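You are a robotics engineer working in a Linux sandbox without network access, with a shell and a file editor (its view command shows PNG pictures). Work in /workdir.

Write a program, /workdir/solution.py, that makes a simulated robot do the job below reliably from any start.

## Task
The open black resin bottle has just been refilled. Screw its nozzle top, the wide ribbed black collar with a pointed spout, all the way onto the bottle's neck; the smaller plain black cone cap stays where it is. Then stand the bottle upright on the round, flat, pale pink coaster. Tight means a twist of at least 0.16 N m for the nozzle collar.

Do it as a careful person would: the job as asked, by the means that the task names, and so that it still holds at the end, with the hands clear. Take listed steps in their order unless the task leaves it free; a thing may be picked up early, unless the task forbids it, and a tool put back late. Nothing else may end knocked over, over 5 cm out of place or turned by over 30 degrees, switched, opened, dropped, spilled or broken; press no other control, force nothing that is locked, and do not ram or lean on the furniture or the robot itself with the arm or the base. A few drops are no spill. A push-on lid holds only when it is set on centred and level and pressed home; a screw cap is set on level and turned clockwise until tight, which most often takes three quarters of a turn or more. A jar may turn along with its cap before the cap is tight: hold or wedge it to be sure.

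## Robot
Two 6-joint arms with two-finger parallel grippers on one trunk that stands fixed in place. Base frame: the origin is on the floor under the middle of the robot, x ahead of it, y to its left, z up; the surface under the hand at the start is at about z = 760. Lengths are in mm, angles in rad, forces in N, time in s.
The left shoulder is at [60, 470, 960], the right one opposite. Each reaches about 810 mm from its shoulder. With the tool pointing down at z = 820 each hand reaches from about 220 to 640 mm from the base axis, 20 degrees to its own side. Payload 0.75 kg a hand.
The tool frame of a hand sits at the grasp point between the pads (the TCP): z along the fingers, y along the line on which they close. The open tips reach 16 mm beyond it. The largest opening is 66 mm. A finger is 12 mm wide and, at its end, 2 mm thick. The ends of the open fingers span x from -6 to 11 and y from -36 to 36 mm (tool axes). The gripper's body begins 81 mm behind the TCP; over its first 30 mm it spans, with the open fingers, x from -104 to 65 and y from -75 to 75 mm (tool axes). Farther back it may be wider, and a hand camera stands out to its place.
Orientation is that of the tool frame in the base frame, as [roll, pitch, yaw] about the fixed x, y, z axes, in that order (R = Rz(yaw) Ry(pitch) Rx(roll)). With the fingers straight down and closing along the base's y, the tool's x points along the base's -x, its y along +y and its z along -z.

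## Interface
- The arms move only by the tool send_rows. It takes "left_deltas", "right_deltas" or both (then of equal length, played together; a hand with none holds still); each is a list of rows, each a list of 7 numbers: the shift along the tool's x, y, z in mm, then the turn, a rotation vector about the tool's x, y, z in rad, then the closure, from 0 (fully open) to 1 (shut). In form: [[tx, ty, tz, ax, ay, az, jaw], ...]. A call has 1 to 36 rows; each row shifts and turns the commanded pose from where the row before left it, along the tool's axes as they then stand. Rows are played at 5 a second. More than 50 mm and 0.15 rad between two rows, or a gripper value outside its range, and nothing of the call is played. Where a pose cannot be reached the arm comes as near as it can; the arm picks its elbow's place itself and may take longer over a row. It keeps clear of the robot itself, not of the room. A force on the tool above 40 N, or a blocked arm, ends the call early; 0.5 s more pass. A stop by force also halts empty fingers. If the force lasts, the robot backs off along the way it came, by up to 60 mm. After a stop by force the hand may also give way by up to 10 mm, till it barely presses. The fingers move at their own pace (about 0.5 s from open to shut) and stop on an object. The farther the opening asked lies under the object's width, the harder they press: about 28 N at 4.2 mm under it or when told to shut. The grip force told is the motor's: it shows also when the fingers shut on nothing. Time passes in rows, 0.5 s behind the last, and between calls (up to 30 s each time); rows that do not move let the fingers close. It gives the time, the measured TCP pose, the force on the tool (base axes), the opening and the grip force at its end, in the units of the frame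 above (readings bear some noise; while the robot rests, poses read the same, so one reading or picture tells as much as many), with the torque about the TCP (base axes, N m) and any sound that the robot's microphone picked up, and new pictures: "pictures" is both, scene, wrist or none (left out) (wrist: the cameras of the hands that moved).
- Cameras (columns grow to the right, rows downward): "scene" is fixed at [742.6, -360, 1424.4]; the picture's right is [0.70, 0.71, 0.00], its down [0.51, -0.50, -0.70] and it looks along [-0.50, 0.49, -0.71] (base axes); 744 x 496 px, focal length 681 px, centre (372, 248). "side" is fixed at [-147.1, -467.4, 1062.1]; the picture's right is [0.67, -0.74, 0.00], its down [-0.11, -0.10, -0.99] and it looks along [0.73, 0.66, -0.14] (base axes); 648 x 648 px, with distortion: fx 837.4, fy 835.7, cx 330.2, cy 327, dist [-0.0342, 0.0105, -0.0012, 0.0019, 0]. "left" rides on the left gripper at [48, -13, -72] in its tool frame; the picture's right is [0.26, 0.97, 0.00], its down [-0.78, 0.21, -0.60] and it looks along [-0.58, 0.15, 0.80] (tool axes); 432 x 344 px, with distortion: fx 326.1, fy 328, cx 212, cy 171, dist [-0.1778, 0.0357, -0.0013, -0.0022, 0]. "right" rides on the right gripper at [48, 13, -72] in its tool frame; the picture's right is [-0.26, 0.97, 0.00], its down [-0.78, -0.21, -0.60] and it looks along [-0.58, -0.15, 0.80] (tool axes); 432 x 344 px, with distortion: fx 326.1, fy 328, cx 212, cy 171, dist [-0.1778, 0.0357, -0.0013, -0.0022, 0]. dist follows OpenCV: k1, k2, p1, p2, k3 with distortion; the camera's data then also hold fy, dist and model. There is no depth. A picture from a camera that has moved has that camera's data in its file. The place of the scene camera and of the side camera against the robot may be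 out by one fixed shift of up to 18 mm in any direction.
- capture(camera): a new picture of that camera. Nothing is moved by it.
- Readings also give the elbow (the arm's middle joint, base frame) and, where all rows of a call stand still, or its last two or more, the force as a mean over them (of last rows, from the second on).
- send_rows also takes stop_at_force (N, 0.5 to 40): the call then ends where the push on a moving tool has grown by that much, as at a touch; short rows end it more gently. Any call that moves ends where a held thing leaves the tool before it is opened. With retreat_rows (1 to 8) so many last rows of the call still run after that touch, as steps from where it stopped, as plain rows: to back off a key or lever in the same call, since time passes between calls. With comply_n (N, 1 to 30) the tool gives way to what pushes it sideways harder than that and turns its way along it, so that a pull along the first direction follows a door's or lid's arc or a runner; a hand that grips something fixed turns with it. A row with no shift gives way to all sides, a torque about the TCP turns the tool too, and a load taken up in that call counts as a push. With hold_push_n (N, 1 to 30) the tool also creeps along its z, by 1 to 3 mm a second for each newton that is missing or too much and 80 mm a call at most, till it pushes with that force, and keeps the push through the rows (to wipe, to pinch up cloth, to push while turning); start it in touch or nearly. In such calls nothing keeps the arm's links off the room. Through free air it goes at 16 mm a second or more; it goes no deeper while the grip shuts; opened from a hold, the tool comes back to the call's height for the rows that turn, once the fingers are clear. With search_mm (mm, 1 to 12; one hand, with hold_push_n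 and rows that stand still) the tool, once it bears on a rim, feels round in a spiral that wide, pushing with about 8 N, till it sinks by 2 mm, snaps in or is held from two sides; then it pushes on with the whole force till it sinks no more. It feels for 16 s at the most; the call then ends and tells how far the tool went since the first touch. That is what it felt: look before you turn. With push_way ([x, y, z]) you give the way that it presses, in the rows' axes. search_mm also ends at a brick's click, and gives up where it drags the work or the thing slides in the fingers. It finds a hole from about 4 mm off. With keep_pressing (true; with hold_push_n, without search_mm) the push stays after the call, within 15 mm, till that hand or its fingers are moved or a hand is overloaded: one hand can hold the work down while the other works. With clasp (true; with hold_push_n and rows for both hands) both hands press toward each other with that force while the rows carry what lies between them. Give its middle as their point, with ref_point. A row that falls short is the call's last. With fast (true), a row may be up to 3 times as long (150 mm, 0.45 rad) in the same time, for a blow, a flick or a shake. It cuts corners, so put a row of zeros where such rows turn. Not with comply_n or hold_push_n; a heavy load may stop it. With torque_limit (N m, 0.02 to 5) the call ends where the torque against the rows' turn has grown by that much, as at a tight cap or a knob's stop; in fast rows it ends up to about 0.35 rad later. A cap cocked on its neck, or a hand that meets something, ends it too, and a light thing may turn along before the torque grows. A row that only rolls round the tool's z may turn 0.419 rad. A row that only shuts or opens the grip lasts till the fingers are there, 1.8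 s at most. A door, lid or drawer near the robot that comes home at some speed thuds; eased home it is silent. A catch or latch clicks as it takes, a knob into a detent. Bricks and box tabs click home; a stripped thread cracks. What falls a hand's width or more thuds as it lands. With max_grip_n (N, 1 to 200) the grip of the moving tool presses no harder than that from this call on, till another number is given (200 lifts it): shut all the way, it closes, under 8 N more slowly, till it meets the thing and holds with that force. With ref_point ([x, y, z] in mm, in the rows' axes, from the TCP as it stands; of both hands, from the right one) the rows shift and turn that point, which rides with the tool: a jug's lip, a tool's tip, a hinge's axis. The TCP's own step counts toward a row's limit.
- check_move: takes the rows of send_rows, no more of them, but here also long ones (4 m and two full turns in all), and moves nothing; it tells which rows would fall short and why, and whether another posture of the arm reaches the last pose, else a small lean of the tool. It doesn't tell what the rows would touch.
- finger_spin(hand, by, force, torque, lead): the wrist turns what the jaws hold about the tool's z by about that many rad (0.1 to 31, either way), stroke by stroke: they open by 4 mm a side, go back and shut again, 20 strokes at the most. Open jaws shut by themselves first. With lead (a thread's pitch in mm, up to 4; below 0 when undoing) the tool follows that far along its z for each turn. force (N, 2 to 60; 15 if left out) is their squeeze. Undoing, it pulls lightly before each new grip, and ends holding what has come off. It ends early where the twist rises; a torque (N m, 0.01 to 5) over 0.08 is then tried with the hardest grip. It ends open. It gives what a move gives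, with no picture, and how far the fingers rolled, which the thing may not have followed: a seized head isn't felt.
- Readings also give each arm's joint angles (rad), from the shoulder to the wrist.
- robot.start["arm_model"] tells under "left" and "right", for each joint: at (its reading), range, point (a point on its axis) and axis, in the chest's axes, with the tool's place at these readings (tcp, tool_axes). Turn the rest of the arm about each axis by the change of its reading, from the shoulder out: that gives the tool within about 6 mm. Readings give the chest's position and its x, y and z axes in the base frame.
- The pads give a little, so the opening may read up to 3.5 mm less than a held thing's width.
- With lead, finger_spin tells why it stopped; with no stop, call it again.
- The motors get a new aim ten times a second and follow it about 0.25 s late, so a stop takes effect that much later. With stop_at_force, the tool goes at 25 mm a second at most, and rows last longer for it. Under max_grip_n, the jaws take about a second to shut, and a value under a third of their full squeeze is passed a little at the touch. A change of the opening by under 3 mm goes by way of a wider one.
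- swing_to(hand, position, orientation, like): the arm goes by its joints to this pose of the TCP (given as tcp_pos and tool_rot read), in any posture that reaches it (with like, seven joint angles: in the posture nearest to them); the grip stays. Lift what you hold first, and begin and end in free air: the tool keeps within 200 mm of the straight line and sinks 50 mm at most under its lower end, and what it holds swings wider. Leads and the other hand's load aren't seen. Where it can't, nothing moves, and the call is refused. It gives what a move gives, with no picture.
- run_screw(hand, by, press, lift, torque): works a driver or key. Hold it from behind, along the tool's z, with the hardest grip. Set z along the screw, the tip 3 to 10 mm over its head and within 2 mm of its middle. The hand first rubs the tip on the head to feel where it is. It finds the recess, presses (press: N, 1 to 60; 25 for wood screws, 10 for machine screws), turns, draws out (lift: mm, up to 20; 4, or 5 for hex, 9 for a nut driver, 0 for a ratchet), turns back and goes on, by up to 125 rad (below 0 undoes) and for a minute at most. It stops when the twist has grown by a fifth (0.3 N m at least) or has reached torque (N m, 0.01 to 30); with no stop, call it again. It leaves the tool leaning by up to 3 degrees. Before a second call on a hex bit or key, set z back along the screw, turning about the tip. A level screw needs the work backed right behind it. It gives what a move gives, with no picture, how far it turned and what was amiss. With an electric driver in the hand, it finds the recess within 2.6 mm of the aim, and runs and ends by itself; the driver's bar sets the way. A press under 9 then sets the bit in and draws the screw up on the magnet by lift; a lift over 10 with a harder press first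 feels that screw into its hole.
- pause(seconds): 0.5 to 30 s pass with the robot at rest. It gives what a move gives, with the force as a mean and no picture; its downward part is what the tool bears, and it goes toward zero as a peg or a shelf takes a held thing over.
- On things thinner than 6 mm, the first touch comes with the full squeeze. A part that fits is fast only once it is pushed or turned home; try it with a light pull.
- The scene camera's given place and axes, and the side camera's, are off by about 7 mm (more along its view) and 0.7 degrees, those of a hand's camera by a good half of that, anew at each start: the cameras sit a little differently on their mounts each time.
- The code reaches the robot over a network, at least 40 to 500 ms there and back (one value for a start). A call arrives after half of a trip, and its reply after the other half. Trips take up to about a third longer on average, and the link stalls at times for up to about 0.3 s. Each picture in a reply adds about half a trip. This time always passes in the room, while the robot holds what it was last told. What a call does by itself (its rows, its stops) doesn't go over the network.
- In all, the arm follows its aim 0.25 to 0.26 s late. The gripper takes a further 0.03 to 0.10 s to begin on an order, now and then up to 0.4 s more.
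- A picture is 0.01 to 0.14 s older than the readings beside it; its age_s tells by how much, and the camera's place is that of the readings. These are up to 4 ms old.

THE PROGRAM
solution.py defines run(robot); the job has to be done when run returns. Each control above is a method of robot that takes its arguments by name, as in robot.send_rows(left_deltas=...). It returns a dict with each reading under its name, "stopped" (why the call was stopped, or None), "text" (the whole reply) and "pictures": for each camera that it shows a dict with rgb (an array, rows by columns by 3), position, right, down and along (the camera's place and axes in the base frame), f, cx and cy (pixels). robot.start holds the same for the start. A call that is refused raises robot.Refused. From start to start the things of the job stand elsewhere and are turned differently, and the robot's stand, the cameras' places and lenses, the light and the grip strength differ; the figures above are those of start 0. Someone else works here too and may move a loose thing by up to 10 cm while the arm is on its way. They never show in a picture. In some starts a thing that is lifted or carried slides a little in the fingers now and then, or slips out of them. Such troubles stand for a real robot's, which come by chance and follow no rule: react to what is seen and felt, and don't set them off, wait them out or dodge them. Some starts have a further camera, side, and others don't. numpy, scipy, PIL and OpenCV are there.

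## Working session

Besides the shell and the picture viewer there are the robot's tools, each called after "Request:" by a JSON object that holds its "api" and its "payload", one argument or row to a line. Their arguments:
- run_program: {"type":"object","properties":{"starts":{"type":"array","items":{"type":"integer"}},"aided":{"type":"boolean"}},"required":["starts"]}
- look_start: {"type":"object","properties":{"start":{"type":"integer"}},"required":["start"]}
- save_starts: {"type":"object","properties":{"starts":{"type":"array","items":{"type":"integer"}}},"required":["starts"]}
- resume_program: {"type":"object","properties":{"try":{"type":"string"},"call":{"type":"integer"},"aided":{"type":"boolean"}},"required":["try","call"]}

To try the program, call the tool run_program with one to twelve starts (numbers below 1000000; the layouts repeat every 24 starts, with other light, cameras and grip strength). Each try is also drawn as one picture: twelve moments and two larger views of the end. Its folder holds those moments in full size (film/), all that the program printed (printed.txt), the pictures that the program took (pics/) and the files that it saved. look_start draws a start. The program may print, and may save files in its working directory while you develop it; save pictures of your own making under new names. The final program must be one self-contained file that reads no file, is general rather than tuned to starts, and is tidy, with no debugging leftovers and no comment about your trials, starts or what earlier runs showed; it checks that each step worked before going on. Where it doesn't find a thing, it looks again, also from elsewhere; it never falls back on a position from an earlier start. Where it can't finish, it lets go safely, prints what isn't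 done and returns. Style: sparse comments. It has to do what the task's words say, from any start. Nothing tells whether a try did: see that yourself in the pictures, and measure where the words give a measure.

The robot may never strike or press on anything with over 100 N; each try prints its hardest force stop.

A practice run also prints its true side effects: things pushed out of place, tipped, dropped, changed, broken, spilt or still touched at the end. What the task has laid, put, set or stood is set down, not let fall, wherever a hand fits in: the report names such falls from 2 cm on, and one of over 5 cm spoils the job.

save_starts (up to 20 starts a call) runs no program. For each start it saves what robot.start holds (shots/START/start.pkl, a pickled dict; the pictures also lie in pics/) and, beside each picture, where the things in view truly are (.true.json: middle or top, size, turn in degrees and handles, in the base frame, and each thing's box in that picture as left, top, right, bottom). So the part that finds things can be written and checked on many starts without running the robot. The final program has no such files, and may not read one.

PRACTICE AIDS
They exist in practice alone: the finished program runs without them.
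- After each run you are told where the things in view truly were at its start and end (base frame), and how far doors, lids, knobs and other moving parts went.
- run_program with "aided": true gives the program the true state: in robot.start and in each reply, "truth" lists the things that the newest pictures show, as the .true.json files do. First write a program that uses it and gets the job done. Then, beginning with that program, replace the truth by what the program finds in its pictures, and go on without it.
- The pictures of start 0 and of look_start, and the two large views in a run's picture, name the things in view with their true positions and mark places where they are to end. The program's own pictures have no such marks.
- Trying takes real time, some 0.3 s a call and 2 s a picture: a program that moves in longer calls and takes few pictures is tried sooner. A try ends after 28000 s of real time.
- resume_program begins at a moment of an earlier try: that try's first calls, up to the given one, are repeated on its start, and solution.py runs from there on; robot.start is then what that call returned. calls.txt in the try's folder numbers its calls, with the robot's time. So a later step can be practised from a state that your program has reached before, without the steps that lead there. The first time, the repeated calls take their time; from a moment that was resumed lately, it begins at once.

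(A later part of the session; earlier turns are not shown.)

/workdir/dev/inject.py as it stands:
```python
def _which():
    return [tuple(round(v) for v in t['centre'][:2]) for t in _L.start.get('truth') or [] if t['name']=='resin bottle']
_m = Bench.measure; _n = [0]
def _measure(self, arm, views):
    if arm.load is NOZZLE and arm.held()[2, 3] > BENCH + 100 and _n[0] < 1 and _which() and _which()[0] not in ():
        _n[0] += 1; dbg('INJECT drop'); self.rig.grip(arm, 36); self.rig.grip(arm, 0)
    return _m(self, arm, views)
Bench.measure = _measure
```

```bash
cd /workdir && cat src/40_bench.py
```

```text
def box(*spans):
    sides = [np.linspace(low, high, int((high - low) / 12) + 2) for low, high in spans]
    return np.stack(np.meshgrid(*sides), -1).reshape(-1, 3)


# The open hand as points in the tool frame: fingers, then rail, cameras and wrist.
FINGERS = np.array([[x, side * y, z] for side in (-1, 1) for z in np.linspace(16, -80, 9)
                    for x in (-10 + z / 6, 12 - z / 6) for y in (33, 41 - z / 3)])
BODY = np.r_[box((-30, 30), (-75, 75), (-111, -81)), box((35, 65), (-28, 28), (-90, -72)),
             box((-110, -60), (-22, 22), (-135, -96)), box((-30, 30), (-30, 30), (-230, -111))]
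HAND = np.r_[FINGERS, BODY]

# Tool places of the left hand with heading, pitch and roll; the right hand mirrors them.
SURVEY = [((300, 300, 1020), 20, 95, 0), ((480, 200, 990), 33, 55, 130), ((380, 160, 960), 15, 65, 0),
          ((420, 200, 1050), -30, 100, 0), ((500, 260, 980), 100, 85, 0), ((330, 170, 970), 55, 100, 0)]


def grasp_at(height, pitch, depth):
    """A tool pose in a thing's frame: aimed at its axis at this height, with the TCP so far beyond."""
    axes = pointing(0, pitch)
    return frame(axes, height * UP + depth * axes[:, 2])


STEADYING = grasp_at(67, 8, -5)
CARRYING = [grasp_at(42, 28, 5), grasp_at(54, 18, 5), grasp_at(67, 8, 3)]
COLLAR = [grasp_at(12, 90, -9), grasp_at(12, 70, -9)] + [grasp_at(15, pitch, -6) for pitch in (50, 30, 5, -20, -40)]


def retreat(pose):
    return shifted(pose, 35 * UP - 35 * pose[:3, 2])


def upright(pose):
    return pose[2, 2] > 0.995


def distances(pose):
    return np.linalg.norm(CELLS - pose[:2, 3], axis=-1)


def apart(pose, other):
    return np.linalg.norm(pose[:2, 3] - other[:2, 3])


class Bench:
    """Knows where things are, and picks them up and sets them down."""

    HOVER = 15.0

    def __init__(self, rig):
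        self.rig, self.arms = rig, list(rig.arms.values())
        self.places, self.bare = {}, None

    def other(self, arm):
        return next(other for other in self.arms if other is not arm)

    @staticmethod
    def survey_pose(arm, station):
        (x, y, z), heading, pitch, roll = station
        return frame(pointing(-arm.side * heading, pitch, -arm.side * roll), [x, arm.side * y, z])

    def park(self, arm):
        q = self.rig.joints(arm, self.survey_pose(arm, SURVEY[0]), None)
        if np.abs(q - arm.q).max() > 0.1:
            self.rig.travel(arm, q)

    def crowded(self, arm, q):
        hand = cKDTree(placed(self.other(arm).tool(), HAND))
        return any(hand.query(placed(arm.tool(on_way), HAND))[0].min() < 35 for on_way in self.rig.ascent(arm, q))

    def make_room(self, arm):
        if not self.other(arm).load:
            self.park(self.other(arm))

    def travel(self, arm, q):
        """Moves over the top of everything, after the other hand has made room if it is free to."""
        if self.crowded(arm, q):
            self.make_room(arm)
        self.rig.travel(arm, q, lambda: self.make_room(arm))

    def survey(self):
        rig, views = self.rig, []
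        for station in SURVEY:
            paths = {arm: rig.line(arm, [self.survey_pose(arm, station)], 30) for arm in self.arms}
            if rig.play({arm: aims + aims[-1:] * 2 for arm, aims in paths.items()}):
                views += [rig.look(name, calibrate=False) for name in rig.arms]
        return views

    def calibrate(self):
        calibration = self.rig.calibration
        calibration.rebuild([view for view in self.rig.first.values() if view not in calibration.views] + self.survey())
        dbg('ties', [calibration.ties(arm) for arm in self.arms])
        for arm in self.arms:
            if calibration.ties(arm) < 6:
                cells = CELLS[calibration.bare_bench()]
                if not len(cells):
                    raise Trouble("the bench was not recognised")
                near = cells[arm.distance(cells) <= np.percentile(arm.distance(cells), 40)].mean(0)
                calibration.rebuild(self.look_around(arm, standing(near), calibrate=False))
                dbg('ties', [calibration.ties(arm) for arm in self.arms])
        if min(map(calibration.ties, self.arms)) < 3:
            raise Trouble("the cameras could not be calibrated")
        bare = ndimage.binary_closing(calibration.bare_bench(), iterations=3)
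        for shape in (BOTTLE, NOZZLE, COASTER):
            if not self.spot(shape, calibration.views[-16:]):
                raise Trouble(f"the {shape.name} was not found")
            bare |= distances(self.places[shape]) < shape.radius + 12
        self.bare = bare

    def watch(self, arm, place, swerve=0, pitch=70, distance=340):
        """Turns a hand's camera to a place."""
        point, ahead = np.r_[place[:2, 3], BENCH + 40], [48 - 0.41 * distance, 0, 0.91 * distance - 72]
        for change in (0, -15, 15, -30, 30):
            axes = pointing(arm.heading(point) + swerve, pitch + change)
            q = arm.solve(frame(axes, np.maximum(point - axes @ ahead, [-np.inf, -np.inf, BENCH + 215])))
            if q is not None and q[4] > 0.3 and not self.crowded(arm, q):
                with suppress(self.rig.robot.Refused):
                    self.rig.rise(arm)
                    return self.rig.swing(arm, q)
        self.park(arm)

    def look_around(self, arm, place, calibrate=True):
        views = []
        self.park(self.other(arm))
        for swerve, pitch, distance in ((-30, 70, 400), (0, 55, 470), (35, 70, 400), (10, 85, 320), (0, 70, 360)):
            self.watch(arm, place, swerve, pitch, distance)
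            views.append(self.rig.look(arm.name, calibrate))
        self.park(arm)
        return views

    def pictures(self):
        return [self.rig.look(name) for name in (*self.rig.arms, *self.rig.fixed)]

    def spot(self, shape, views, enough=0.45):
        """Notes where these pictures show a thing; tells whether they do."""
        merit, pose = shape.refit(views, self.places[shape]) if shape in self.places else (0, None)
        dbg('track', shape.name, merit, pose is not None and (pose[:3, 3], pose[:3, 2], np.array([shape.evidence(view, pose) for view in views[-4:]]).ravel()))
        if merit < 0.45:
            best, pose = shape.search(views, self.rig.calibration.views[:16] if self.bare is not None else [])
            dbg('search', shape.name, best, pose is not None and (pose[:3, 3], pose[:3, 2], np.array([shape.evidence(view, pose) for view in views[-4:]]).ravel()))
            if best < 0.75:
                return merit > enough
        self.places[shape] = pose
        return True

    def further_pictures(self, place):
        for arm in sorted(self.arms, key=lambda arm: arm.distance(place[:3, 3])):
            yield self.look_around(arm, place) + [self.rig.look(name) for name in self.rig.fixed]
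        yield self.survey()

    def find(self, *shapes):
        """Sees where loose things are, looking from more and more places if need be."""
        views = self.pictures()
        for shape in shapes:
            if not (self.spot(shape, views)
                    or any(self.spot(shape, more) for more in self.further_pictures(self.places[shape]))):
                raise Trouble(f"the {shape.name} was not found")

    def shift_of(self, shape, views):
        """How far a thing has moved since it was last seen."""
        before = self.places[shape]
        if not self.spot(shape, views):
            raise Trouble(f"the {shape.name} is no longer where it was")
        return np.linalg.norm(gap(self.places[shape], before) * [1, 1, 1, 30, 30, 30])

    def free_places(self, shape, margin):
        """Places on the bare bench, the nearest first; margin tells by how much a place is within what is wanted."""
        bare, margins = self.bare.copy(), margin(CELLS)
        for other, pose in self.places.items():
            if other is not shape:
                bare &= distances(pose) > other.radius + 5
                margins = np.minimum(margins, distances(pose) - 130 * other.black)
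        margins = np.minimum(margins, ndimage.distance_transform_edt(bare) - shape.radius - 28)
        cost, suits, places = distances(self.places[shape]) - 25 * np.minimum(margins, 0), margins > -20, []
        while suits.any() and len(places) < 5:
            places.append(standing(CELLS[suits][cost[suits].argmin()]))
            suits &= distances(places[-1]) > 60
        dbg('free places', np.array([place[:2, 3] for place in places]).ravel())
        return places

    def obstacles(self, arm, shape):
        things = [placed(pose, thing.cloud) for thing, pose in self.places.items() if thing.black and thing is not shape]
        hand = placed(self.other(arm).tool(), HAND) if self.other(arm).load else np.zeros((1, 3))
        return cKDTree(np.concatenate([hand, *things]))

    def ways(self, arm, shape, place, grasp):
        """Tool poses with room for the hand that have the thing at place: cost, pose, and joints to come from."""
        obstacles, ways = self.obstacles(arm, shape), []
        ahead = np.radians(arm.heading(place[:3, 3])) + np.arctan2(*(place @ grasp)[:2, 1])
        for spin in ahead + np.radians(np.arange(0, 360, 10)):
            pose = place @ frame(turn(UP * spin), np.zeros(3)) @ grasp
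            if abs(pose[2, 1]) > 0.3 or placed(pose, BODY)[:, 2].min() < BENCH + 3:
                continue
            q = arm.solve(pose)
            start = None if q is None else arm.solve(retreat(pose), q)
            if start is None or min(np.sign(q[4]) * np.array([q[4], start[4]])) < 0.2:
                continue
            room = min(obstacles.query(placed(p, HAND))[0].min() for p in (pose, retreat(pose)))
            if room > 8:
                ways.append((abs(q[3]) + 0.1 * abs(q[5]) + 5 * abs(pose[2, 1]) + max(0, 45 - room) / 15, pose, start))
        return ways

    def effort(self, arm, shape, place, grasp):
        costs = [way[0] for way in self.ways(arm, shape, place, grasp)]
        return min(costs, default=np.inf) + arm.distance(place[:3, 3]) / 1000

    def choose(self, arm, shape, place, grasp):
        ways = self.ways(arm, shape, place, grasp)
        if not ways:
            raise Trouble(f"the {arm.name} hand has no way to the {shape.name}'s place")
        dbg('choose', shape.name, len(ways), min(ways, key=first)[::2])
        return min(ways, key=first)[1:]

    def pick(self, arm, shape, grasp):
        """Grips a thing, looking on the way whether it is still where it was."""
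        rig, before = self.rig, self.places[shape]
        pose, start = self.choose(arm, shape, before, grasp)
        self.travel(arm, start)
        self.watch_other(arm, before)
        if self.shift_of(shape, self.pictures()) < 6:
            rig.move(arm, shifted(pose, self.places[shape][:3, 3] - before[:3, 3] + 8 * UP), step=9)
            if self.shift_of(shape, self.pictures()) < 6:
                return self.close(arm, shape, shifted(pose, self.places[shape][:3, 3] - before[:3, 3]))
        raise Trouble(f"the {shape.name} has moved")

    def watch_other(self, arm, place):
        if not self.other(arm).load:
            self.watch(self.other(arm), place)

    def close(self, arm, shape, pose):
        self.rig.settle(arm, pose, 1.3)
        self.rig.grip(arm, 0, max_grip_n=200 if shape is NOZZLE else 26)
        dbg('closed', shape.name, arm.opening, self.rig.reply[arm.name + '_gripper_force'])
        if not -4.5 < arm.opening - 2 * shape.radius < 2.5:
            raise Trouble(f"the {arm.name} hand missed the {shape.name}")
        thing = np.linalg.inv(arm.tool()) @ self.places[shape]
        square = turn(np.cross(thing[:3, 2], thing[:3, 2] * [1, 0, 1]))
        arm.load, arm.grasp = shape, np.linalg.inv(frame(square @ thing[:3, :3], thing[:3, 3] * [1, 0, 1]))

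    def holds(self, arm):
        """Whether the fingers still have their load."""
        if arm.load:
            self.places[arm.load] = standing(arm.held()[:2, 3])
            if arm.opening < 2 * arm.load.radius - 6:
                arm.load = None
        return arm.load is not None

    def feel(self, arm):
        shape = arm.load
        if not self.holds(arm):
            raise Trouble(f"the {shape.name} slipped out of the {arm.name} hand")

    def measure(self, arm, views):
        """Sees how the held thing sits in the fingers."""
        self.feel(arm)
        shape, tool, fits = arm.load, arm.tool(), []
        for lean, sunk in ((0, 0), (0, 7), (0, 16), (0.2, 3), (-0.2, 3), (0.4, 3), (-0.4, 3)):
            pose = shifted(tool @ frame(turn([0, lean, 0]), np.zeros(3)) @ np.linalg.inv(arm.grasp), -sunk * UP)
            pose = shape.fit(views, pose, (4, 1, 4, 0.015, 0.1, 0.015), axes=tool[:3, :3])
            fits.append((shape.merit(views, pose) - 0.03 * bool(fits), pose))
        merit, pose = max(fits, key=first)
        dbg('measure', shape.name, np.array([fit[0] for fit in fits]), 'change', gap(np.linalg.inv(tool) @ pose, np.linalg.inv(arm.grasp)) * [1, 1, 1, 57, 57, 57], pose[:3, 3], pose[:2, 2] * 57)
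        if merit > 0.2:
            arm.grasp = np.linalg.inv(pose) @ tool

    def lift(self, arm, by):
        """Lifts the held thing, and learns from it how far the loaded shoulder lags."""
        goal = shifted(arm.tool(), by * UP)
        for _ in range(3):
            self.rig.move(arm, goal, step=3)
            dbg('   lift', goal[2, 3] - arm.tool()[2, 3], (arm.q - arm.aim - arm.lag) * 1000)
            arm.play[1] = np.clip((arm.q - arm.aim - arm.lag)[1], arm.PLAY[1], 2 * arm.PLAY[1])
            if arm.tool()[2, 3] > goal[2, 3] - 3:
                return

    def carry(self, arm, place):
        """Takes the held thing a leg nearer to place: low and round the other things if it can, else over them."""
        pose, start = self.choose(arm, arm.load, place, arm.grasp)
        here, goal = arm.tool(), shifted(pose, (self.HOVER - arm.load.clearance(place)) * UP)
        points = np.r_[HAND, placed(np.linalg.inv(arm.grasp), arm.load.cloud)]
        way, obstacles = gap(goal, here), self.obstacles(arm, arm.load)
        legs = int(np.linalg.norm(way[:2]) / 90) + 1
        for bow in (0, 30, -30, 60, -60, 100, -100) if np.linalg.norm(way[3:5]) < 0.5 else ():
            aside = bow * unit(np.cross(UP, way[:3]))
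            route = [shifted(nudged(here, way * share), np.sin(np.pi * share) * aside)
                     for share in np.linspace(0, 1, 6 * legs + 1)]
            room = [obstacles.query(placed(on_way, points))[0].min() for on_way in route]
            if min(room) > np.clip(min(room[0], room[-1]) - 2, 5, 20):
                if all(q is not None and q[4] * arm.q[4] > 0.02 for q in (arm.solve(p, arm.q) for p in route)):
                    dbg('carry', bow, min(room))
                    return self.rig.move(arm, *route[1:7], step=4)
        self.travel(arm, start)
        self.rig.move(arm, goal, step=8)

    def bring(self, arm, place, stand=None):
        """Carries the held thing to place, or onto a stand that may be moved meanwhile, and stands it there."""
        for _ in range(16):
            self.watch_other(arm, arm.held())
            views = self.pictures()
            self.measure(arm, views)
            seen = not stand or self.spot(stand, views, enough=0)
            if stand:
                place = shifted(self.places[stand], stand.height * UP)
            height = arm.load.clearance(arm.held())
            if apart(arm.held(), place) < 12 and angle(arm.held()[:3, 2], place[:3, 2]) < 6:
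                if not seen:
                    raise Trouble(f"the {stand.name} is no longer where it was")
                return self.set_down(arm, place)
            if height < self.HOVER - 6:
                self.lift(arm, self.HOVER - height)
            else:
                self.carry(arm, place)
        raise Trouble(f"the {arm.load.name} does not arrive at its place")

    def set_down(self, arm, place):
        """Lowers the held thing until it stands at place, and lets go."""
        rig, pose = self.rig, self.choose(arm, arm.load, place, arm.grasp)[0]
        rig.settle(arm, shifted(pose, 5 * UP), 2.0)
        for _ in range(12):
            height = arm.tool()[2, 3]
            rig.drive(arm, [arm.aim + k * SHOULDER / arm.distance(place[:3, 3]) for k in (1, 2)])
            dbg('   lower', arm.held()[:3, 3], (arm.q - arm.aim) * 1000)
            if height - arm.tool()[2, 3] < 0.7 and arm.held()[2, 3] < place[2, 3] + 2.5:
                break
        self.places[arm.load] = frame(place[:3, :3], [*arm.held()[:2, 3], place[2, 3]])
        self.release(arm)

    def transfer(self, shape, places, stand=None):
        """Moves a thing to the first of these places that a hand gets it to with ease; tells whether any can."""
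        picks = [(0.4 * rank + self.effort(arm, shape, self.places[shape], grasp), arm, grasp)
                 for rank, grasp in enumerate(COLLAR if shape is NOZZLE else CARRYING) for arm in self.arms]
        plans = [(np.inf, None, None, None)]
        for place in places:
            plans += [(effort + 2 * self.effort(arm, shape, place, grasp), arm, grasp, place)
                      for effort, arm, grasp in picks if effort < np.inf]
            if min(map(first, plans)) < min(map(first, picks)) + 4:
                break
        effort, arm, grasp, place = min(plans, key=first)
        dbg('transfer', shape.name, np.array([plan[0] for plan in picks]), len(plans), effort, arm and (arm.name, grasp[:3, 2], place[:3, 3], place[:3, 2]))
        if arm:
            self.pick(arm, shape, grasp)
            self.lift(arm, self.HOVER)
            self.bring(arm, place, stand)
        return arm is not None

    def open(self, arm):
        arm.load = None
        if arm.jaw:
            self.rig.grip(arm, min(arm.opening + 6, 66))
            self.rig.grip(arm, 66)

    def release(self, arm):
        """Opens the fingers and draws them clear."""
        self.open(arm)
        if arm.tool()[2, 3] < BENCH + 100 and arm.solve(retreat(arm.tool()), arm.q) is not None:
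            self.rig.move(arm, retreat(arm.tool()), step=10)
        self.rig.rise(arm)
```

```bash
cd /workdir && cat src/50_job.py src/90_debug.py
```

```text
class Job:
    """The steps of the task, each checked before the next."""

    SEAT = 94.0
    HOME = 88.5
    COLLAR_GRIP = 22.0
    LEAD = 3.7
    TIGHT = 0.24

    def __init__(self, robot):
        self.rig = Rig(robot)
        self.bench = Bench(self.rig)
        self.places = self.bench.places
        self.holder, self.screwer = self.bench.arms
        self.troubles = (Trouble, robot.Refused)
        self.seated, self.turns, self.idle = False, 0.0, []

    def work_margin(self, cells):
        """Positive where one hand can hold the bottle while the other comes from above."""
        holder, screwer = self.holder.distance(cells), self.screwer.distance(cells)
        coaster = np.linalg.norm(cells - self.places[COASTER][:2, 3], axis=-1)
        return np.min([holder - 460, 708 - holder, screwer - 330, 540 - screwer, coaster - 90], 0)

    def nozzle_margin(self, cells):
        return 100 - np.abs(self.screwer.distance(cells) - 430)

    def relay_margin(self, cells):
        return np.minimum(520 - self.holder.distance(cells), 710 - self.screwer.distance(cells))

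    def targets(self, shape):
        """Where a thing is wanted; after that, places and attitudes that are a step on the way there."""
        free = self.bench.free_places
        yield from free(shape, self.nozzle_margin if shape is NOZZLE else self.work_margin)
        yield from free(shape, self.relay_margin)
        if self.places[shape][2, 2] < 0.5:
            for swerve, pitch in ((0, -80), (150, shape.dip), (210, shape.dip)):
                for arm, margin in ((self.screwer, self.nozzle_margin), (self.holder, self.relay_margin)):
                    for place in free(shape, margin):
                        yield shape.resting(place, pointing(arm.heading(place[:3, 3]) + swerve, pitch))

    def move(self, shape):
        if not self.bench.transfer(shape, self.targets(shape)):
            raise Trouble(f"no hand has a way to the {shape.name}")
        self.bench.find(shape)

    def arrange(self):
        """Gets bottle and nozzle top to stand where the hands have room to work."""
        for _ in range(6):
            bottle, nozzle = self.places[BOTTLE], self.places[NOZZLE]
            if not upright(bottle) or self.work_margin(bottle[:2, 3]) < -25:
                self.move(BOTTLE)
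            elif upright(nozzle) and apart(bottle, nozzle) > 90 and self.bench.ways(self.screwer, NOZZLE, nozzle, COLLAR[0]):
                return
            else:
                self.move(NOZZLE)
        raise Trouble("bottle and nozzle top could not be brought between the hands")

    def hold_bottle(self):
        self.bench.pick(self.holder, BOTTLE, STEADYING)
        self.bench.measure(self.holder, self.bench.pictures())

    def sits_well(self):
        nozzle = np.linalg.inv(self.screwer.grasp)
        return angle(nozzle[:3, 2], -UP) < 6 and abs(nozzle[0, 3]) < 5 and 12 < nozzle[2, 3] < 29

    def neck(self, height):
        """A pose on the held bottle's axis, with y toward the screwing arm's shoulder."""
        bottle = self.holder.held()
        across = unit(np.cross(self.screwer.shoulder - bottle[:3, 3], bottle[:3, 2]))
        return frame(np.c_[across, np.cross(bottle[:3, 2], across), bottle[:3, 2]], placed(bottle, height * UP))

    def over_neck(self, aside, toward, lean, above):
        """The tool pose that holds the collar over the rim, shifted and leaning along the line of closing."""
        grasp, side = self.screwer.grasp, self.screwer.side
        axes = turn([-np.radians(lean), 0, 0]) @ turn(UP * np.arctan2(*side * grasp[:2, 1]))
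        return self.neck(BOTTLE.height) @ frame(axes, [side * aside, toward, above]) @ grasp

    def set_on(self):
        """Hooks the low side of the leaning collar over the neck, then rights and lowers it."""
        rig, bench, arm = self.rig, self.bench, self.screwer
        bench.pick(arm, NOZZLE, COLLAR[0])
        bench.lift(arm, 25)
        bench.measure(arm, [rig.look(arm.name)])
        for aside in (0, 0, 1.5, -1.5, 3, -3):
            if self.sits_well():
                bench.travel(arm, rig.joints(arm, self.over_neck(40, 3.5, 7, 22), None))
                bench.measure(arm, [rig.look(arm.name)])
            if not self.sits_well():
                raise Trouble("the nozzle top sits askew in the fingers")
            rig.move(arm, self.over_neck(aside, 3.5, 7, 22), step=10)
            rig.settle(arm, self.over_neck(aside, 3.5, 7, 6))
            way = ((3.5, 7, -2), (0, 7, -3.5), (-2.5, 7, -5), (-0.5, 3.5, -7.5), (0, 0, -10), (0, 0, -14))
            rig.move(arm, *(self.over_neck(aside, *station) for station in way), step=0.8)
            bench.feel(arm)
            collar = np.linalg.inv(self.neck(self.SEAT)) @ arm.held()
            dbg('seat', collar[:3, 3], collar[:2, 2] * 57, (arm.q - arm.aim) * 1000)
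            if collar[2, 3] < 3:
                self.seated, self.turns = True, 0.0
                return bench.open(arm)
            rig.move(arm, self.over_neck(0, 0, 0, 0), self.over_neck(0, 0, 0, 22), step=3)
        raise Trouble("the nozzle top does not go onto the neck")

    def collar_height(self):
        return max(self.SEAT - self.LEAD * self.turns, self.HOME)

    def twist(self):
        return self.rig.reply[self.screwer.name + "_torque"][2]

    def screw(self, by, **options):
        """Rolls the wrist, following the thread down; tells how many turns it went."""
        arm, before = self.screwer, self.screwer.q[5]
        way = ROLL + SHOULDER * self.LEAD / (2 * np.pi) / arm.distance(arm.tool()[:3, 3])
        self.rig.play({arm: [arm.aim + way * share for share in np.linspace(0, by, int(abs(by) / 0.125) + 2)[1:]]},
                      **options)
        dbg('   screw %.2f' % arm.q[5], self.twist(), self.rig.reply[self.holder.name + '_torque'][2], arm.opening, (np.linalg.inv(self.neck(0)) @ arm.tool())[:3, 3], (arm.q - arm.aim) * 1000)
        return (arm.q[5] - before) / (2 * np.pi)

    def grip_collar(self):
        """Winds the open hand back, notes the wrist's own friction, and shuts it on the collar."""
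        rig, arm = self.rig, self.screwer
        wound_back = frame(pointing(-90, 90, -155), (self.collar_height() + self.COLLAR_GRIP) * UP)
        over = rig.joints(arm, self.neck(15) @ wound_back, None)
        if apart(arm.tool(), self.neck(0)) > 20:
            self.bench.travel(arm, over)
        rig.drive(arm, rig.lead(arm, [np.r_[over[:5], arm.q[5]]] * 3 + [over]))
        rig.settle(arm, self.neck(0) @ wound_back, 0.9)
        for _ in range(3):
            self.screw(0.04)
            self.idle.append(self.twist())
        rig.grip(arm, 0, max_grip_n=200)
        if abs(arm.opening - 2 * NOZZLE.radius + 1) > 3:
            raise Trouble("the collar is not where it should be")

    def stroke(self, tight):
        """Turns the collar as far as the wrist goes, in small steps once it resists; tells whether it is tight."""
        arm, width, twists = self.screwer, self.screwer.opening, []
        while arm.q[5] < 2.75 and arm.opening > width - 1.5 and len(twists) < 10:
            self.turns += self.screw(0.05)
            twists.append(self.twist() - np.median(self.idle))
            if len(twists) >= 3:
                if np.median(twists[-3:]) > tight:
                    dbg('TIGHT after %.2f turns' % self.turns, np.array(twists), self.idle)
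                    return True
                if np.median(twists[-3:]) < 0.15:
                    self.turns += self.screw(2.8 - arm.q[5], torque_limit=0.14)
                    twists = []
        return False

    def tighten(self):
        for _ in range(6):
            self.grip_collar()
            self.bench.feel(self.holder)
            # Fingers that have slid round the collar can't give the full reserve over 0.16 N m.
            if self.stroke(self.TIGHT if self.turns < 1.7 else 0.19):
                if self.turns > 1:
                    self.places[CLOSED_BOTTLE] = self.places.pop(BOTTLE)
                    del self.places[NOZZLE]
                    return
                # Stiff this early, the collar is cocked: back it off.
                self.turns = max(self.turns + self.screw(-2.8 - self.screwer.q[5]), 0)
            self.bench.open(self.screwer)
        raise Trouble("the nozzle top does not get tight")

    def stand_on_coaster(self):
        bench = self.bench
        for _ in range(5):
            bench.find(CLOSED_BOTTLE, COASTER)
            bottle, top = self.places[CLOSED_BOTTLE], shifted(self.places[COASTER], COASTER.height * UP)
            dbg('off centre', apart(bottle, top))
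            if upright(bottle) and apart(bottle, top) < 14:
                return
            if not bench.transfer(CLOSED_BOTTLE, [top], COASTER):
                self.move(CLOSED_BOTTLE)
            for arm in bench.arms:
                bench.park(arm)
        raise Trouble("the bottle does not stand on the coaster")

    def work(self):
        bench = self.bench
        if NOZZLE in self.places:
            if not self.seated:
                self.arrange()
            self.hold_bottle()
            if not self.seated:
                self.set_on()
            self.tighten()
            for arm in (self.screwer, self.holder):
                bench.release(arm)
                bench.park(arm)
        self.stand_on_coaster()

    def put_away(self, arm):
        bench, shape = self.bench, arm.load
        if shape is NOZZLE and apart(arm.held(), self.places[BOTTLE]) < 60:
            self.rig.rise(arm)
        for place in bench.free_places(shape, lambda cells: 150 - np.abs(arm.distance(cells) - 400)):
            if bench.ways(arm, shape, place, arm.grasp):
                return bench.bring(arm, place)

    def put_here(self, arm):
        self.rig.move(arm, shifted(arm.tool(), -arm.load.clearance(arm.held()) * UP), step=3)

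    def let_go(self):
        """Sets down whatever is held, on the spot if no free place is reached, and takes the hands away."""
        bench = self.bench
        for arm in (self.screwer, self.holder):
            for put in (self.put_away, self.put_away, self.put_here):
                with suppress(*self.troubles):
                    if bench.holds(arm) and arm.load.clearance(arm.held()) > 3:
                        put(arm)
            for leave in (bench.release, bench.park):
                with suppress(*self.troubles):
                    leave(arm)

    def look_again(self):
        bench = self.bench
        bench.find(*(shape for shape in self.places if shape is not NOZZLE))
        if NOZZLE in self.places:
            if self.seated:
                self.places[NOZZLE] = shifted(self.places[BOTTLE], self.collar_height() * UP)
            bench.find(NOZZLE)
            self.seated = apart(self.places[NOZZLE], self.places[BOTTLE]) < 5

    def undone(self):
        screwing = ["screwing the nozzle top on"] if CLOSED_BOTTLE not in self.places else []
        return " and ".join(screwing + ["standing the bottle on the coaster"])


def run(robot):
    job = Job(robot)
    for _ in range(8):
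        try:
            if job.bench.bare is None:
                job.bench.calibrate()
            else:
                job.look_again()
            job.work()
            print("The nozzle top is tight and the bottle stands on the coaster.")
            return
        except job.troubles as trouble:
            print(f"Letting go, as {trouble}.")
            dbg('TROUBLE', trouble)
            job.let_go()
    print(f"Not done: {job.undone()}.")


import pickle as _pk, time as _tm, traceback as _tb, os as _os
np.set_printoptions(precision=2, suppress=True, linewidth=200)
class _Log:
    def __init__(s, robot):
        s.r = robot; s.Refused = robot.Refused; s.old = []; s.truth = {}
        if robot.start['clock'] > 0:
            d, n = open('/workdir/dev/resume.txt').read().split()
            s.old = _pk.load(open(f'/workdir/runs/{d}/log.pkl', 'rb'))[:int(n) + 1]
        s.start = s.old[0][2] if s.old else robot.start
        s.log = [('start', {}, s.start)]
    def __getattr__(s, name):
        def call(**k):
            try:
                if len(s.log) < len(s.old):
                    o = s.old[len(s.log)]; r = o[2]
                    assert o[0] == name and o[1].get('camera') == k.get('camera'), (len(s.log), o[0], name)
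                    if 'refused' in r: raise s.Refused(r['refused'])
                else: r = getattr(s.r, name)(**k)
            except s.Refused as e:
                s.log.append((name, k, {'refused': str(e)})); _p('  REFUSED', name, e); raise
            s.log.append((name, k, r))
            known = ('text','clock','tcp_pos','tool_rot','contact_force','mean force','_torque','_opening','gripper_force','joint angles','_elbow','joints allow','chest ','truth','pictures','taken')
            x = {a[:60]: str(b)[:130] for a, b in r.items() if b and not a.startswith('stopped in') and not any(w in a for w in known)}
            if x: _p('  #%d' % (len(s.log) - 1), name, r.get('clock'), x)
            for t in r.get('truth') or []:
                if t['name'] in ('resin bottle', 'nozzle collar', 'resin coaster') and s.truth.get(t['name']) != t:
                    s.truth[t['name']] = t; _p('  #%d TRUE' % (len(s.log) - 1), *[v for a, v in t.items() if a != 'size'])
            return r
        return call
_F = open('debug.txt', 'w')
def _p(*a): print(*a, file=_F, flush=True)
def dbg(*a):
    _p('#%d' % (len(_L.log) - 1), *a)
    if a[0].split()[0] in ('seat', 'TIGHT', 'off'): print('#%d' % (len(_L.log) - 1), *a[:2])
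_run = run
def run(robot):
    global _L
    _L = _Log(robot); t = _tm.time(); c = _tm.process_time()
    try: _run(_L)
    except Exception: print(_tb.format_exc())
    finally:
        _pk.dump(_L.log, open('log.pkl', 'wb')); print('calls %d real %.0f cpu %.0f' % (len(_L.log) - 1, _tm.time() - t, _tm.process_time() - c))
if _os.path.exists('/workdir/dev/inject.py'): exec(open('/workdir/dev/inject.py').read())
```

```bash
cd /workdir && mv dev/inject.py dev/inject_drop.txt; ls runs | tail -8; grep -v -E "settle|lower|screw " runs/024_start13/debug.txt | cut -c1-220 | head -150
```

```text
020_start7
021_start4
022_start4
023_start4
024_start12
024_start13
024_start4
024_start7
  #1 TRUE resin bottle [444.0, 32.0, 811.0] -116.0 0 [760.0, 863.0]
  #1 TRUE resin coaster [464.0, 160.0, 763.0] 88.0 0 [760.0, 766.0]
  #1 TRUE nozzle collar [450.0, -120.0, 794.0] -90.0 0 [760.0, 828.0]
#18 ties [7, 7]
#18 track bottle 0 False
#18 search bottle 6.390285766246439 (array([444.71,  28.82, 760.  ]), array([-0., -0.,  1.]), array([0.96, 0.  , 0.95, 0.01, 0.88, 0.04, 0.94, 0.  ]))
#18 track nozzle top 0 False
#18 search nozzle top 6.689824209555878 (array([ 450.32, -123.41,  760.  ]), array([-0.,  0.,  1.]), array([0.97, 0.  , 0.97, 0.  , 0.97, 0.02, 0.77, 0.14]))
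#18 track coaster 0 False
#18 search coaster 8.866666666666667 (array([465.4 , 156.48, 760.  ]), array([-0., -0.,  1.]), array([0.93, 0.  , 0.55, 0.  , 0.68, 0.  , 0.77, 0.  ]))
#18 free places [ 365.  -25.  341. -185.  331. -121.]
#18 transfer bottle [0.65 1.78 1.05 1.93 1.45 2.19] 7 1.946778688522603 ('left', array([ 0.88,  0.  , -0.47]), array([365., -25., 760.]), array([0., 0., 1.]))
#18 choose bottle 15 (np.float64(0.0643314346666918), array([ 0.86,  0.55,  1.96, -0.06, -0.43,  0.05]))
#25 track bottle 2.8393330872794778 (array([444.71,  28.7 , 760.  ]), array([-0., -0.,  1.]), array([0.49, 0.01, 0.9 , 0.01, 0.83, 0.03, 0.73, 0.01]))
#30 track bottle 2.1828631138975965 (array([444.76,  28.83, 760.  ]), array([-0., -0.,  1.]), array([0.42, 0.06, 0.74, 0.01, 0.61, 0.03, 0.59, 0.  ]))
#33 closed bottle 37.6 22.8
  #34 TRUE resin bottle [443.0, 32.0, 823.0] -116.0 0 [772.0, 875.0]
#34    lift 3.5734416519360366 [ 2.06 46.23 -1.06 -0.73 -5.26  5.2 ]
  #35 TRUE resin bottle [443.0, 32.0, 827.0] -116.0 0 [776.0, 879.0]
#35    lift -0.2933829882374539 [  3.16  43.07  -1.18 -10.33  11.41  14.82]
  #38 TRUE resin bottle [443.0, 32.0, 828.0] -116.0 0 [776.0, 879.0]
  #40 TRUE resin bottle [443.0, 32.0, 828.0] -116.0 0 [776.0, 880.0]
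#40 measure bottle [ 1.85  1.82 -0.14  1.66 -1.07 -1.11 -1.68] change [-0.48  0.6  -0.6  -0.2   0.08  0.37] [443.77  29.11 776.23] [ 0.24 -0.42]
#40 choose bottle 15 (np.float64(0.11468457306614471), array([ 1.03,  0.55,  1.98, -0.07, -0.44,  0.07]))
#40 carry 0 95.35854009425051
  #41 TRUE resin bottle [404.0, 4.0, 829.0] -120.0 0 [778.0, 881.0]
  #42 TRUE resin bottle [404.0, 4.0, 830.0] -120.0 0 [778.0, 881.0]
  #46 TRUE resin bottle [404.0, 4.0, 830.0] -120.0 0 [778.0, 882.0]
#46 measure bottle [ 1.95  1.91  0.    1.93  0.33 -1.18 -1.48] change [ 0.15 -0.48 -0.07 -0.    0.08 -0.02] [404.11   1.07 778.36] [0.23 0.07]
#46 choose bottle 15 (np.float64(0.11523987775561234), array([ 1.03,  0.55,  1.98, -0.07, -0.45,  0.07]))
#46 carry 0 95.18686716176056
  #47 TRUE resin bottle [364.0, -21.0, 825.0] -126.0 0 [773.0, 876.0]
  #51 TRUE resin bottle [364.0, -22.0, 825.0] -126.0 0 [773.0, 877.0]
#52 measure bottle [ 1.86  1.84  0.23  1.83  1.82 -1.15 -1.48] change [ 0.02  0.32  0.38 -0.01 -0.05  0.  ] [364.73 -24.06 773.37] [ 0.18 -0.1 ]
#52 choose bottle 15 (np.float64(0.11433835298450772), array([ 1.03,  0.54,  1.98, -0.07, -0.44,  0.07]))
  #53 TRUE resin bottle [364.0, -22.0, 815.0] -125.0 0 [764.0, 867.0]
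  #54 TRUE resin bottle [364.0, -21.0, 813.0] -125.0 1 [761.0, 865.0]
  #55 TRUE resin bottle [363.0, -21.0, 812.0] -125.0 1 [760.0, 864.0]
  #56 TRUE resin bottle [363.0, -21.0, 812.0] -125.0 0 [760.0, 863.0]
  #57 TRUE resin bottle [363.0, -21.0, 811.0] -125.0 0 [760.0, 863.0]
#64 track bottle 2.6176562635691685 (array([363.33, -23.63, 760.  ]), array([-0., -0.,  1.]), array([0.  , 0.  , 0.95, 0.01, 0.79, 0.04, 0.99, 0.01]))
#64 choose bottle 15 (np.float64(0.06738505102662953), array([ 1.03,  0.62,  2.11, -0.06, -1.  ,  0.06]))
#71 track bottle 2.8139820262964004 (array([363.32, -23.63, 760.  ]), array([ 0., -0.,  1.]), array([0.37, 0.  , 0.92, 0.01, 0.78, 0.03, 0.84, 0.01]))
#76 track bottle 2.207177720356015 (array([363.34, -23.52, 760.  ]), array([ 0., -0.,  1.]), array([0.43, 0.07, 0.69, 0.01, 0.59, 0.03, 0.73, 0.01]))
  #79 TRUE resin bottle [363.0, -21.0, 812.0] -125.0 0 [760.0, 863.0]
#79 closed bottle 39.1 23.3
  #80 TRUE resin bottle [363.0, -20.0, 812.0] -125.0 0 [760.0, 863.0]
#83 measure bottle [ 1.91  1.94 -0.36  1.06  1.9  -0.5  -1.6 ] change [ 0.08  0.23 -0.17 -0.04 -0.09  0.3 ] [363.16 -23.44 759.92] [-0.08  0.06]
#83 choose nozzle top 35 (np.float64(0.08372100784784359), array([ 0.7 ,  0.69,  1.22,  0.08,  1.22, -0.01]))
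  #84 TRUE resin bottle [362.0, -20.0, 811.0] -125.0 0 [760.0, 863.0]
#89 track nozzle top 2.2811764705882354 (array([ 450.36, -123.37,  760.  ]), array([0., 0., 1.]), array([0.  , 0.  , 0.81, 0.01, 0.51, 0.  , 0.98, 0.  ]))
#94 track nozzle top 2.10523860920515 (array([ 450.36, -123.33,  760.  ]), array([0., 0., 1.]), array([0.  , 0.  , 0.81, 0.  , 0.32, 0.  , 0.98, 0.  ]))
  #96 TRUE nozzle collar [449.0, -120.0, 794.0] -90.0 0 [760.0, 828.0]
#96 closed nozzle top 27.7 22.9
  #97 TRUE nozzle collar [449.0, -120.0, 814.0] -90.0 0 [780.0, 848.0]
#97    lift 4.93340654519011 [ 0.57 47.13 12.69  5.14 -3.05  1.01]
  #98 TRUE nozzle collar [449.0, -120.0, 818.0] -90.0 0 [784.0, 852.0]
#98    lift 0.7132905484382945 [-0.2  51.54  6.18  5.77  7.37  0.95]
#99 measure nozzle top [0.69 0.68 0.32 0.68 0.68 0.63 0.04] change [ 0.65  0.5  -0.57  0.1   0.1  -0.  ] [ 448.87 -123.15  784.89] [0.34 0.28]
  #100 TRUE nozzle collar [463.0, -107.0, 993.0] -88.0 19 [955.0, 1032.0]
  #101 TRUE nozzle collar [392.0, -49.0, 965.0] -166.0 12 [928.0, 1003.0]
  #102 TRUE nozzle collar [389.0, -49.0, 918.0] -166.0 7 [882.0, 955.0]
  #103 TRUE nozzle collar [389.0, -49.0, 918.0] -166.0 7 [882.0, 954.0]
#103 INJECT drop
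  #104 send_rows 181.1 {'heard': 'thud'}
  #104 TRUE nozzle collar [447.0, 119.0, 773.0] 165.0 96 [749.0, 797.0]
#105 TROUBLE the nozzle top slipped out of the right hand
#120 track bottle 1.7593023255813953 (array([362.41, -23.4 , 760.  ]), array([0., 0., 1.]), array([0.  , 0.  , 0.  , 0.  , 0.82, 0.01, 0.96, 0.  ]))
#120 track coaster 2.583333333333333 (array([465.49, 156.41, 760.  ]), array([ 0., -0.,  1.]), array([0.82, 0.02, 0.  , 0.  , 0.87, 0.  , 0.92, 0.  ]))
#124 track nozzle top -0.8 (array([395.23, -50.76, 760.  ]), array([-0.08,  0.03,  1.  ]), array([0. , 0. , 0. , 0. , 0.1, 0.6, 0. , 1. ]))
#124 search nozzle top 1.6459749027351267 (array([442.72,  83.41, 777.37]), array([ 0.15,  0.98, -0.15]), array([0.24, 0.02, 0.  , 0.  , 0.91, 0.  , 0.65, 0.05]))
#124 free places [ 454. -116.  403. -148.  492. -163.  343. -152.  441. -195.]
#124 free places [390. 104. 373. 162. 331. 115. 327. 201.]
#124 free places [ 454. -116.  403. -148.  492. -163.  343. -152.  441. -195.]
#124 free places [390. 104. 373. 162. 331. 115. 327. 201.]
#124 transfer nozzle top [ inf  inf  inf  inf  inf  inf 3.15  inf 2.94  inf 3.77  inf  inf 6.36] 61 4.250223278497447 ('left', array([ 0.87,  0.  , -0.5 ]), array([387.26, 107.04, 762.45]), array([ 0.12, -0.13,  0.98]))
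#124 choose nozzle top 4 (np.float64(1.4027191660306104), array([0.5 , 0.67, 1.48, 0.75, 1.03, 1.53]))
#131 track nozzle top 2.705499750001269 (array([442.4 ,  83.05, 777.12]), array([ 0.17,  0.98, -0.13]), array([0.83, 0.  , 0.71, 0.  , 0.91, 0.  , 0.26, 0.  ]))
#136 track nozzle top 2.169621902079368 (array([442.54,  83.06, 777.37]), array([ 0.17,  0.98, -0.13]), array([0.61, 0.  , 0.66, 0.  , 0.78, 0.  , 0.11, 0.  ]))
  #139 TRUE nozzle collar [447.0, 119.0, 773.0] 165.0 96 [750.0, 797.0]
#139 closed nozzle top 28.1 23.5
  #140 TRUE resin coaster [464.0, 160.0, 763.0] 87.0 0 [760.0, 766.0]
  #140 TRUE nozzle collar [446.0, 120.0, 785.0] 166.0 95 [762.0, 808.0]
#140    lift 3.428472776272315 [ 1.39 45.78 -3.83 -1.11  2.47  6.28]
  #141 TRUE nozzle collar [447.0, 119.0, 790.0] 165.0 96 [767.0, 814.0]
#141    lift -1.7690973502772067 [ 4.76 40.97  2.87  1.79  3.04  1.47]
  #142 TRUE nozzle collar [447.0, 119.0, 790.0] 165.0 96 [766.0, 813.0]
  #143 TRUE nozzle collar [447.0, 119.0, 790.0] 165.0 96 [767.0, 814.0]
#146 measure nozzle top [1.92 1.89 0.17 1.78 1.86 0.98 1.86] change [ 0.36 -0.3  -0.51 -0.59  0.01  0.95] [442.21  82.63 794.83] [ 9.46 55.71]
#146 choose nozzle top 14 (np.float64(0.21869577350069752), array([ 0.84,  0.33,  2.24, -0.13, -0.26,  0.14]))
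  #147 send_rows 252.8 {'stopped': 'stopped in row 8 (left hand): the held thing left the tool; the commanded pose is now the measured one'}
  #147 TRUE nozzle collar [461.0, 95.0, 773.0] 141.0 98 [751.0, 795.0]
#147 TROUBLE the left hand was stopped: stopped in row 8 (left hand): the held thing left the tool; the commanded pose is now the measured one
#158 track bottle 1.7542283298097252 (array([362.46, -23.42, 760.  ]), array([ 0., -0.,  1.]), array([0.  , 0.  , 0.  , 0.  , 0.85, 0.02, 0.96, 0.01]))
#158 track coaster 2.666666666666667 (array([465.31, 156.77, 760.  ]), array([ 0., -0.,  1.]), array([0.82, 0.  , 0.  , 0.  , 0.93, 0.02, 0.93, 0.  ]))
#162 track nozzle top -0.5278917600088722 (array([458.07,  74.38, 759.75]), array([0.07, 0.05, 1.  ]), array([0.09, 0.  , 0.  , 0.  , 0.25, 0.4 , 0.26, 0.25]))
#162 search nozzle top 1.8096802550807558 (array([456.19,  59.27, 777.72]), array([ 0.18,  0.97, -0.16]), array([0.26, 0.  , 0.  , 0.  , 0.88, 0.  , 0.71, 0.02]))
#162 free places [ 454. -116.  403. -148.  492. -163.  343. -152.  441. -195.]
#162 free places [390. 104. 373. 162. 331. 115. 327. 201.]
#162 free places [ 454. -116.  403. -148.  492. -163.  343. -152.  441. -195.]
#162 free places [390. 104. 373. 162. 331. 115. 327. 201.]
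#162 transfer nozzle top [ inf  inf  inf  inf  inf  inf 3.06  inf 2.94  inf 4.24  inf  inf 6.19] 61 4.164648154356345 ('left', array([ 0.87,  0.  , -0.5 ]), array([387.26, 107.04, 762.45]), array([ 0.12, -0.13,  0.98]))
#162 choose nozzle top 4 (np.float64(1.2917725856154587), array([0.53, 0.74, 1.33, 0.73, 1.06, 1.57]))
#169 track nozzle top 2.6448917216262338 (array([456.12,  59.12, 778.09]), array([ 0.18,  0.97, -0.16]), array([0.78, 0.02, 0.63, 0.  , 0.8 , 0.  , 0.46, 0.  ]))
#174 track nozzle top 2.0580822253156654 (array([456.21,  58.89, 777.95]), array([ 0.18,  0.97, -0.16]), array([0.59, 0.  , 0.63, 0.  , 0.6 , 0.  , 0.24, 0.  ]))
  #177 TRUE nozzle collar [461.0, 95.0, 773.0] 143.0 97 [751.0, 794.0]
#177 closed nozzle top 28.1 23.0
  #178 TRUE nozzle collar [460.0, 96.0, 784.0] 142.0 97 [763.0, 806.0]
#178    lift 3.4959696490168426 [ 0.26 43.21  3.18  7.01 -1.39 -2.68]
  #179 TRUE nozzle collar [460.0, 95.0, 787.0] 142.0 97 [765.0, 808.0]
#179    lift 1.0524640017757747 [ 1.98 46.84  8.81  2.81  5.72  1.73]
  #180 TRUE nozzle collar [461.0, 95.0, 787.0] 142.0 97 [766.0, 809.0]
  #181 TRUE nozzle collar [461.0, 95.0, 788.0] 142.0 97 [766.0, 809.0]
  #182 TRUE nozzle collar [461.0, 95.0, 788.0] 142.0 97 [767.0, 810.0]
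  #183 TRUE nozzle collar [462.0, 94.0, 790.0] 142.0 97 [768.0, 811.0]
  #184 TRUE nozzle collar [462.0, 94.0, 790.0] 142.0 97 [768.0, 812.0]
#184 measure nozzle top [ 1.74  1.66 -0.04  1.68  1.68  0.72  1.52] change [ 0.22 -0.99 -0.93  0.23  0.06 -0.45] [456.03  58.9  793.32] [ 9.71 55.47]
#184 choose nozzle top 13 (np.float64(0.0846777072362121), array([ 0.85,  0.35,  2.25, -0.03, -0.31,  0.02]))
  #185 TRUE nozzle collar [485.0, 81.0, 966.0] 146.0 104 [939.0, 993.0]
  REFUSED swing_to it found no way there; nothing moved
  #187 TRUE nozzle collar [484.0, 81.0, 968.0] 146.0 104 [941.0, 995.0]
  #188 TRUE nozzle collar [485.0, 81.0, 968.0] 146.0 104 [941.0, 996.0]
  #189 TRUE nozzle collar [381.0, 118.0, 1007.0] 98.0 10 [970.0, 1044.0]
  #190 TRUE nozzle collar [374.0, 125.0, 853.0] 98.0 8 [816.0, 890.0]
  #191 TRUE nozzle collar [392.0, 107.0, 810.0] 98.0 9 [774.0, 847.0]
  #192 TRUE nozzle collar [392.0, 106.0, 810.0] 98.0 9 [774.0, 847.0]
  #193 TRUE nozzle collar [393.0, 106.0, 811.0] 98.0 9 [774.0, 847.0]
  #195 TRUE nozzle collar [392.0, 104.0, 811.0] 98.0 8 [774.0, 847.0]
  #196 TRUE nozzle collar [392.0, 104.0, 811.0] 98.0 8 [774.0, 848.0]
#196 measure nozzle top [ 1.85  1.85 -1.01  1.78  1.29  0.06 -0.25] change [-0.34  0.8   2.29 -0.08 -1.48  0.1 ] [390.27 106.46 776.97] [ 5.39 -6.37]
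#196 choose nozzle top 14 (np.float64(0.0718516071076688), array([ 0.85,  0.33,  2.24, -0.02, -0.26,  0.02]))
  #197 TRUE nozzle collar [390.0, 107.0, 800.0] 97.0 9 [764.0, 837.0]
  #198 TRUE nozzle collar [389.0, 108.0, 798.0] 97.0 9 [761.0, 835.0]
  #199 TRUE nozzle collar [388.0, 108.0, 796.0] 97.0 9 [760.0, 833.0]
  #200 TRUE nozzle collar [388.0, 108.0, 796.0] 97.0 9 [759.0, 833.0]
  #201 TRUE nozzle collar [382.0, 113.0, 794.0] 97.0 0 [760.0, 828.0]
#208 track nozzle top 1.9227577198011538 (array([382.3 , 110.89, 760.22]), array([ 0.02, -0.05,  1.  ]), array([0.  , 0.  , 0.71, 0.01, 0.95, 0.  , 0.76, 0.  ]))
#208 free places [ 454. -116.  400. -148.  340. -152.  492. -163.  440. -193.]
#208 free places [382. 111. 358. 166. 326.  89. 437.  87. 317. 210.]
#208 transfer nozzle top [0.65  inf 1.    inf 2.25 3.52 2.51  inf  inf  inf  inf  inf  inf  inf] 31 1.752417850319827 ('left', array([ 0.,  0., -1.]), array([382., 111., 760.]), array([0., 0., 1.]))
#208 choose nozzle top 34 (np.float64(0.17152119465567853), array([ 0.86,  0.62,  1.37, -0.09,  1.23, -0.09]))
#217 track nozzle top 3.5380733783643175 (array([382.5 , 110.31, 760.22]), array([ 0., -0.,  1.]), array([0.77, 0.  , 0.91, 0.01, 0.97, 0.  , 0.91, 0.  ]))
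#217 TROUBLE the nozzle top has moved
#227 track bottle 1.689781536293164 (array([362.38, -23.62, 760.  ]), array([ 0., -0.,  1.]), array([0.  , 0.  , 0.  , 0.  , 0.83, 0.01, 0.91, 0.01]))
#227 track coaster 2.75 (array([465.21, 156.43, 760.  ]), array([ 0., -0.,  1.]), array([0.78, 0.  , 0.  , 0.  , 0.97, 0.  , 1.  , 0.  ]))
#231 track nozzle top 1.8679880532174857 (array([382.54, 110.24, 760.22]), array([ 0., -0.,  1.]), array([0.  , 0.  , 0.  , 0.  , 0.99, 0.  , 0.88, 0.  ]))
#231 free places [ 454. -116.  401. -148.  341. -152.  492. -163.  440. -194.]
#231 free places [383. 110. 353. 162. 326.  90. 439.  88. 317. 211.]
#231 transfer nozzle top [0.55  inf 0.95  inf 1.96 3.71  inf  inf  inf  inf  inf  inf  inf  inf] 25 1.6506637094253491 ('left', array([ 0.,  0., -1.]), array([383., 110., 760.]), array([0., 0., 1.]))
#231 choose nozzle top 34 (np.float64(0.06672300861542042), array([ 0.85,  0.58,  1.43, -0.06,  1.15,  0.06]))
```

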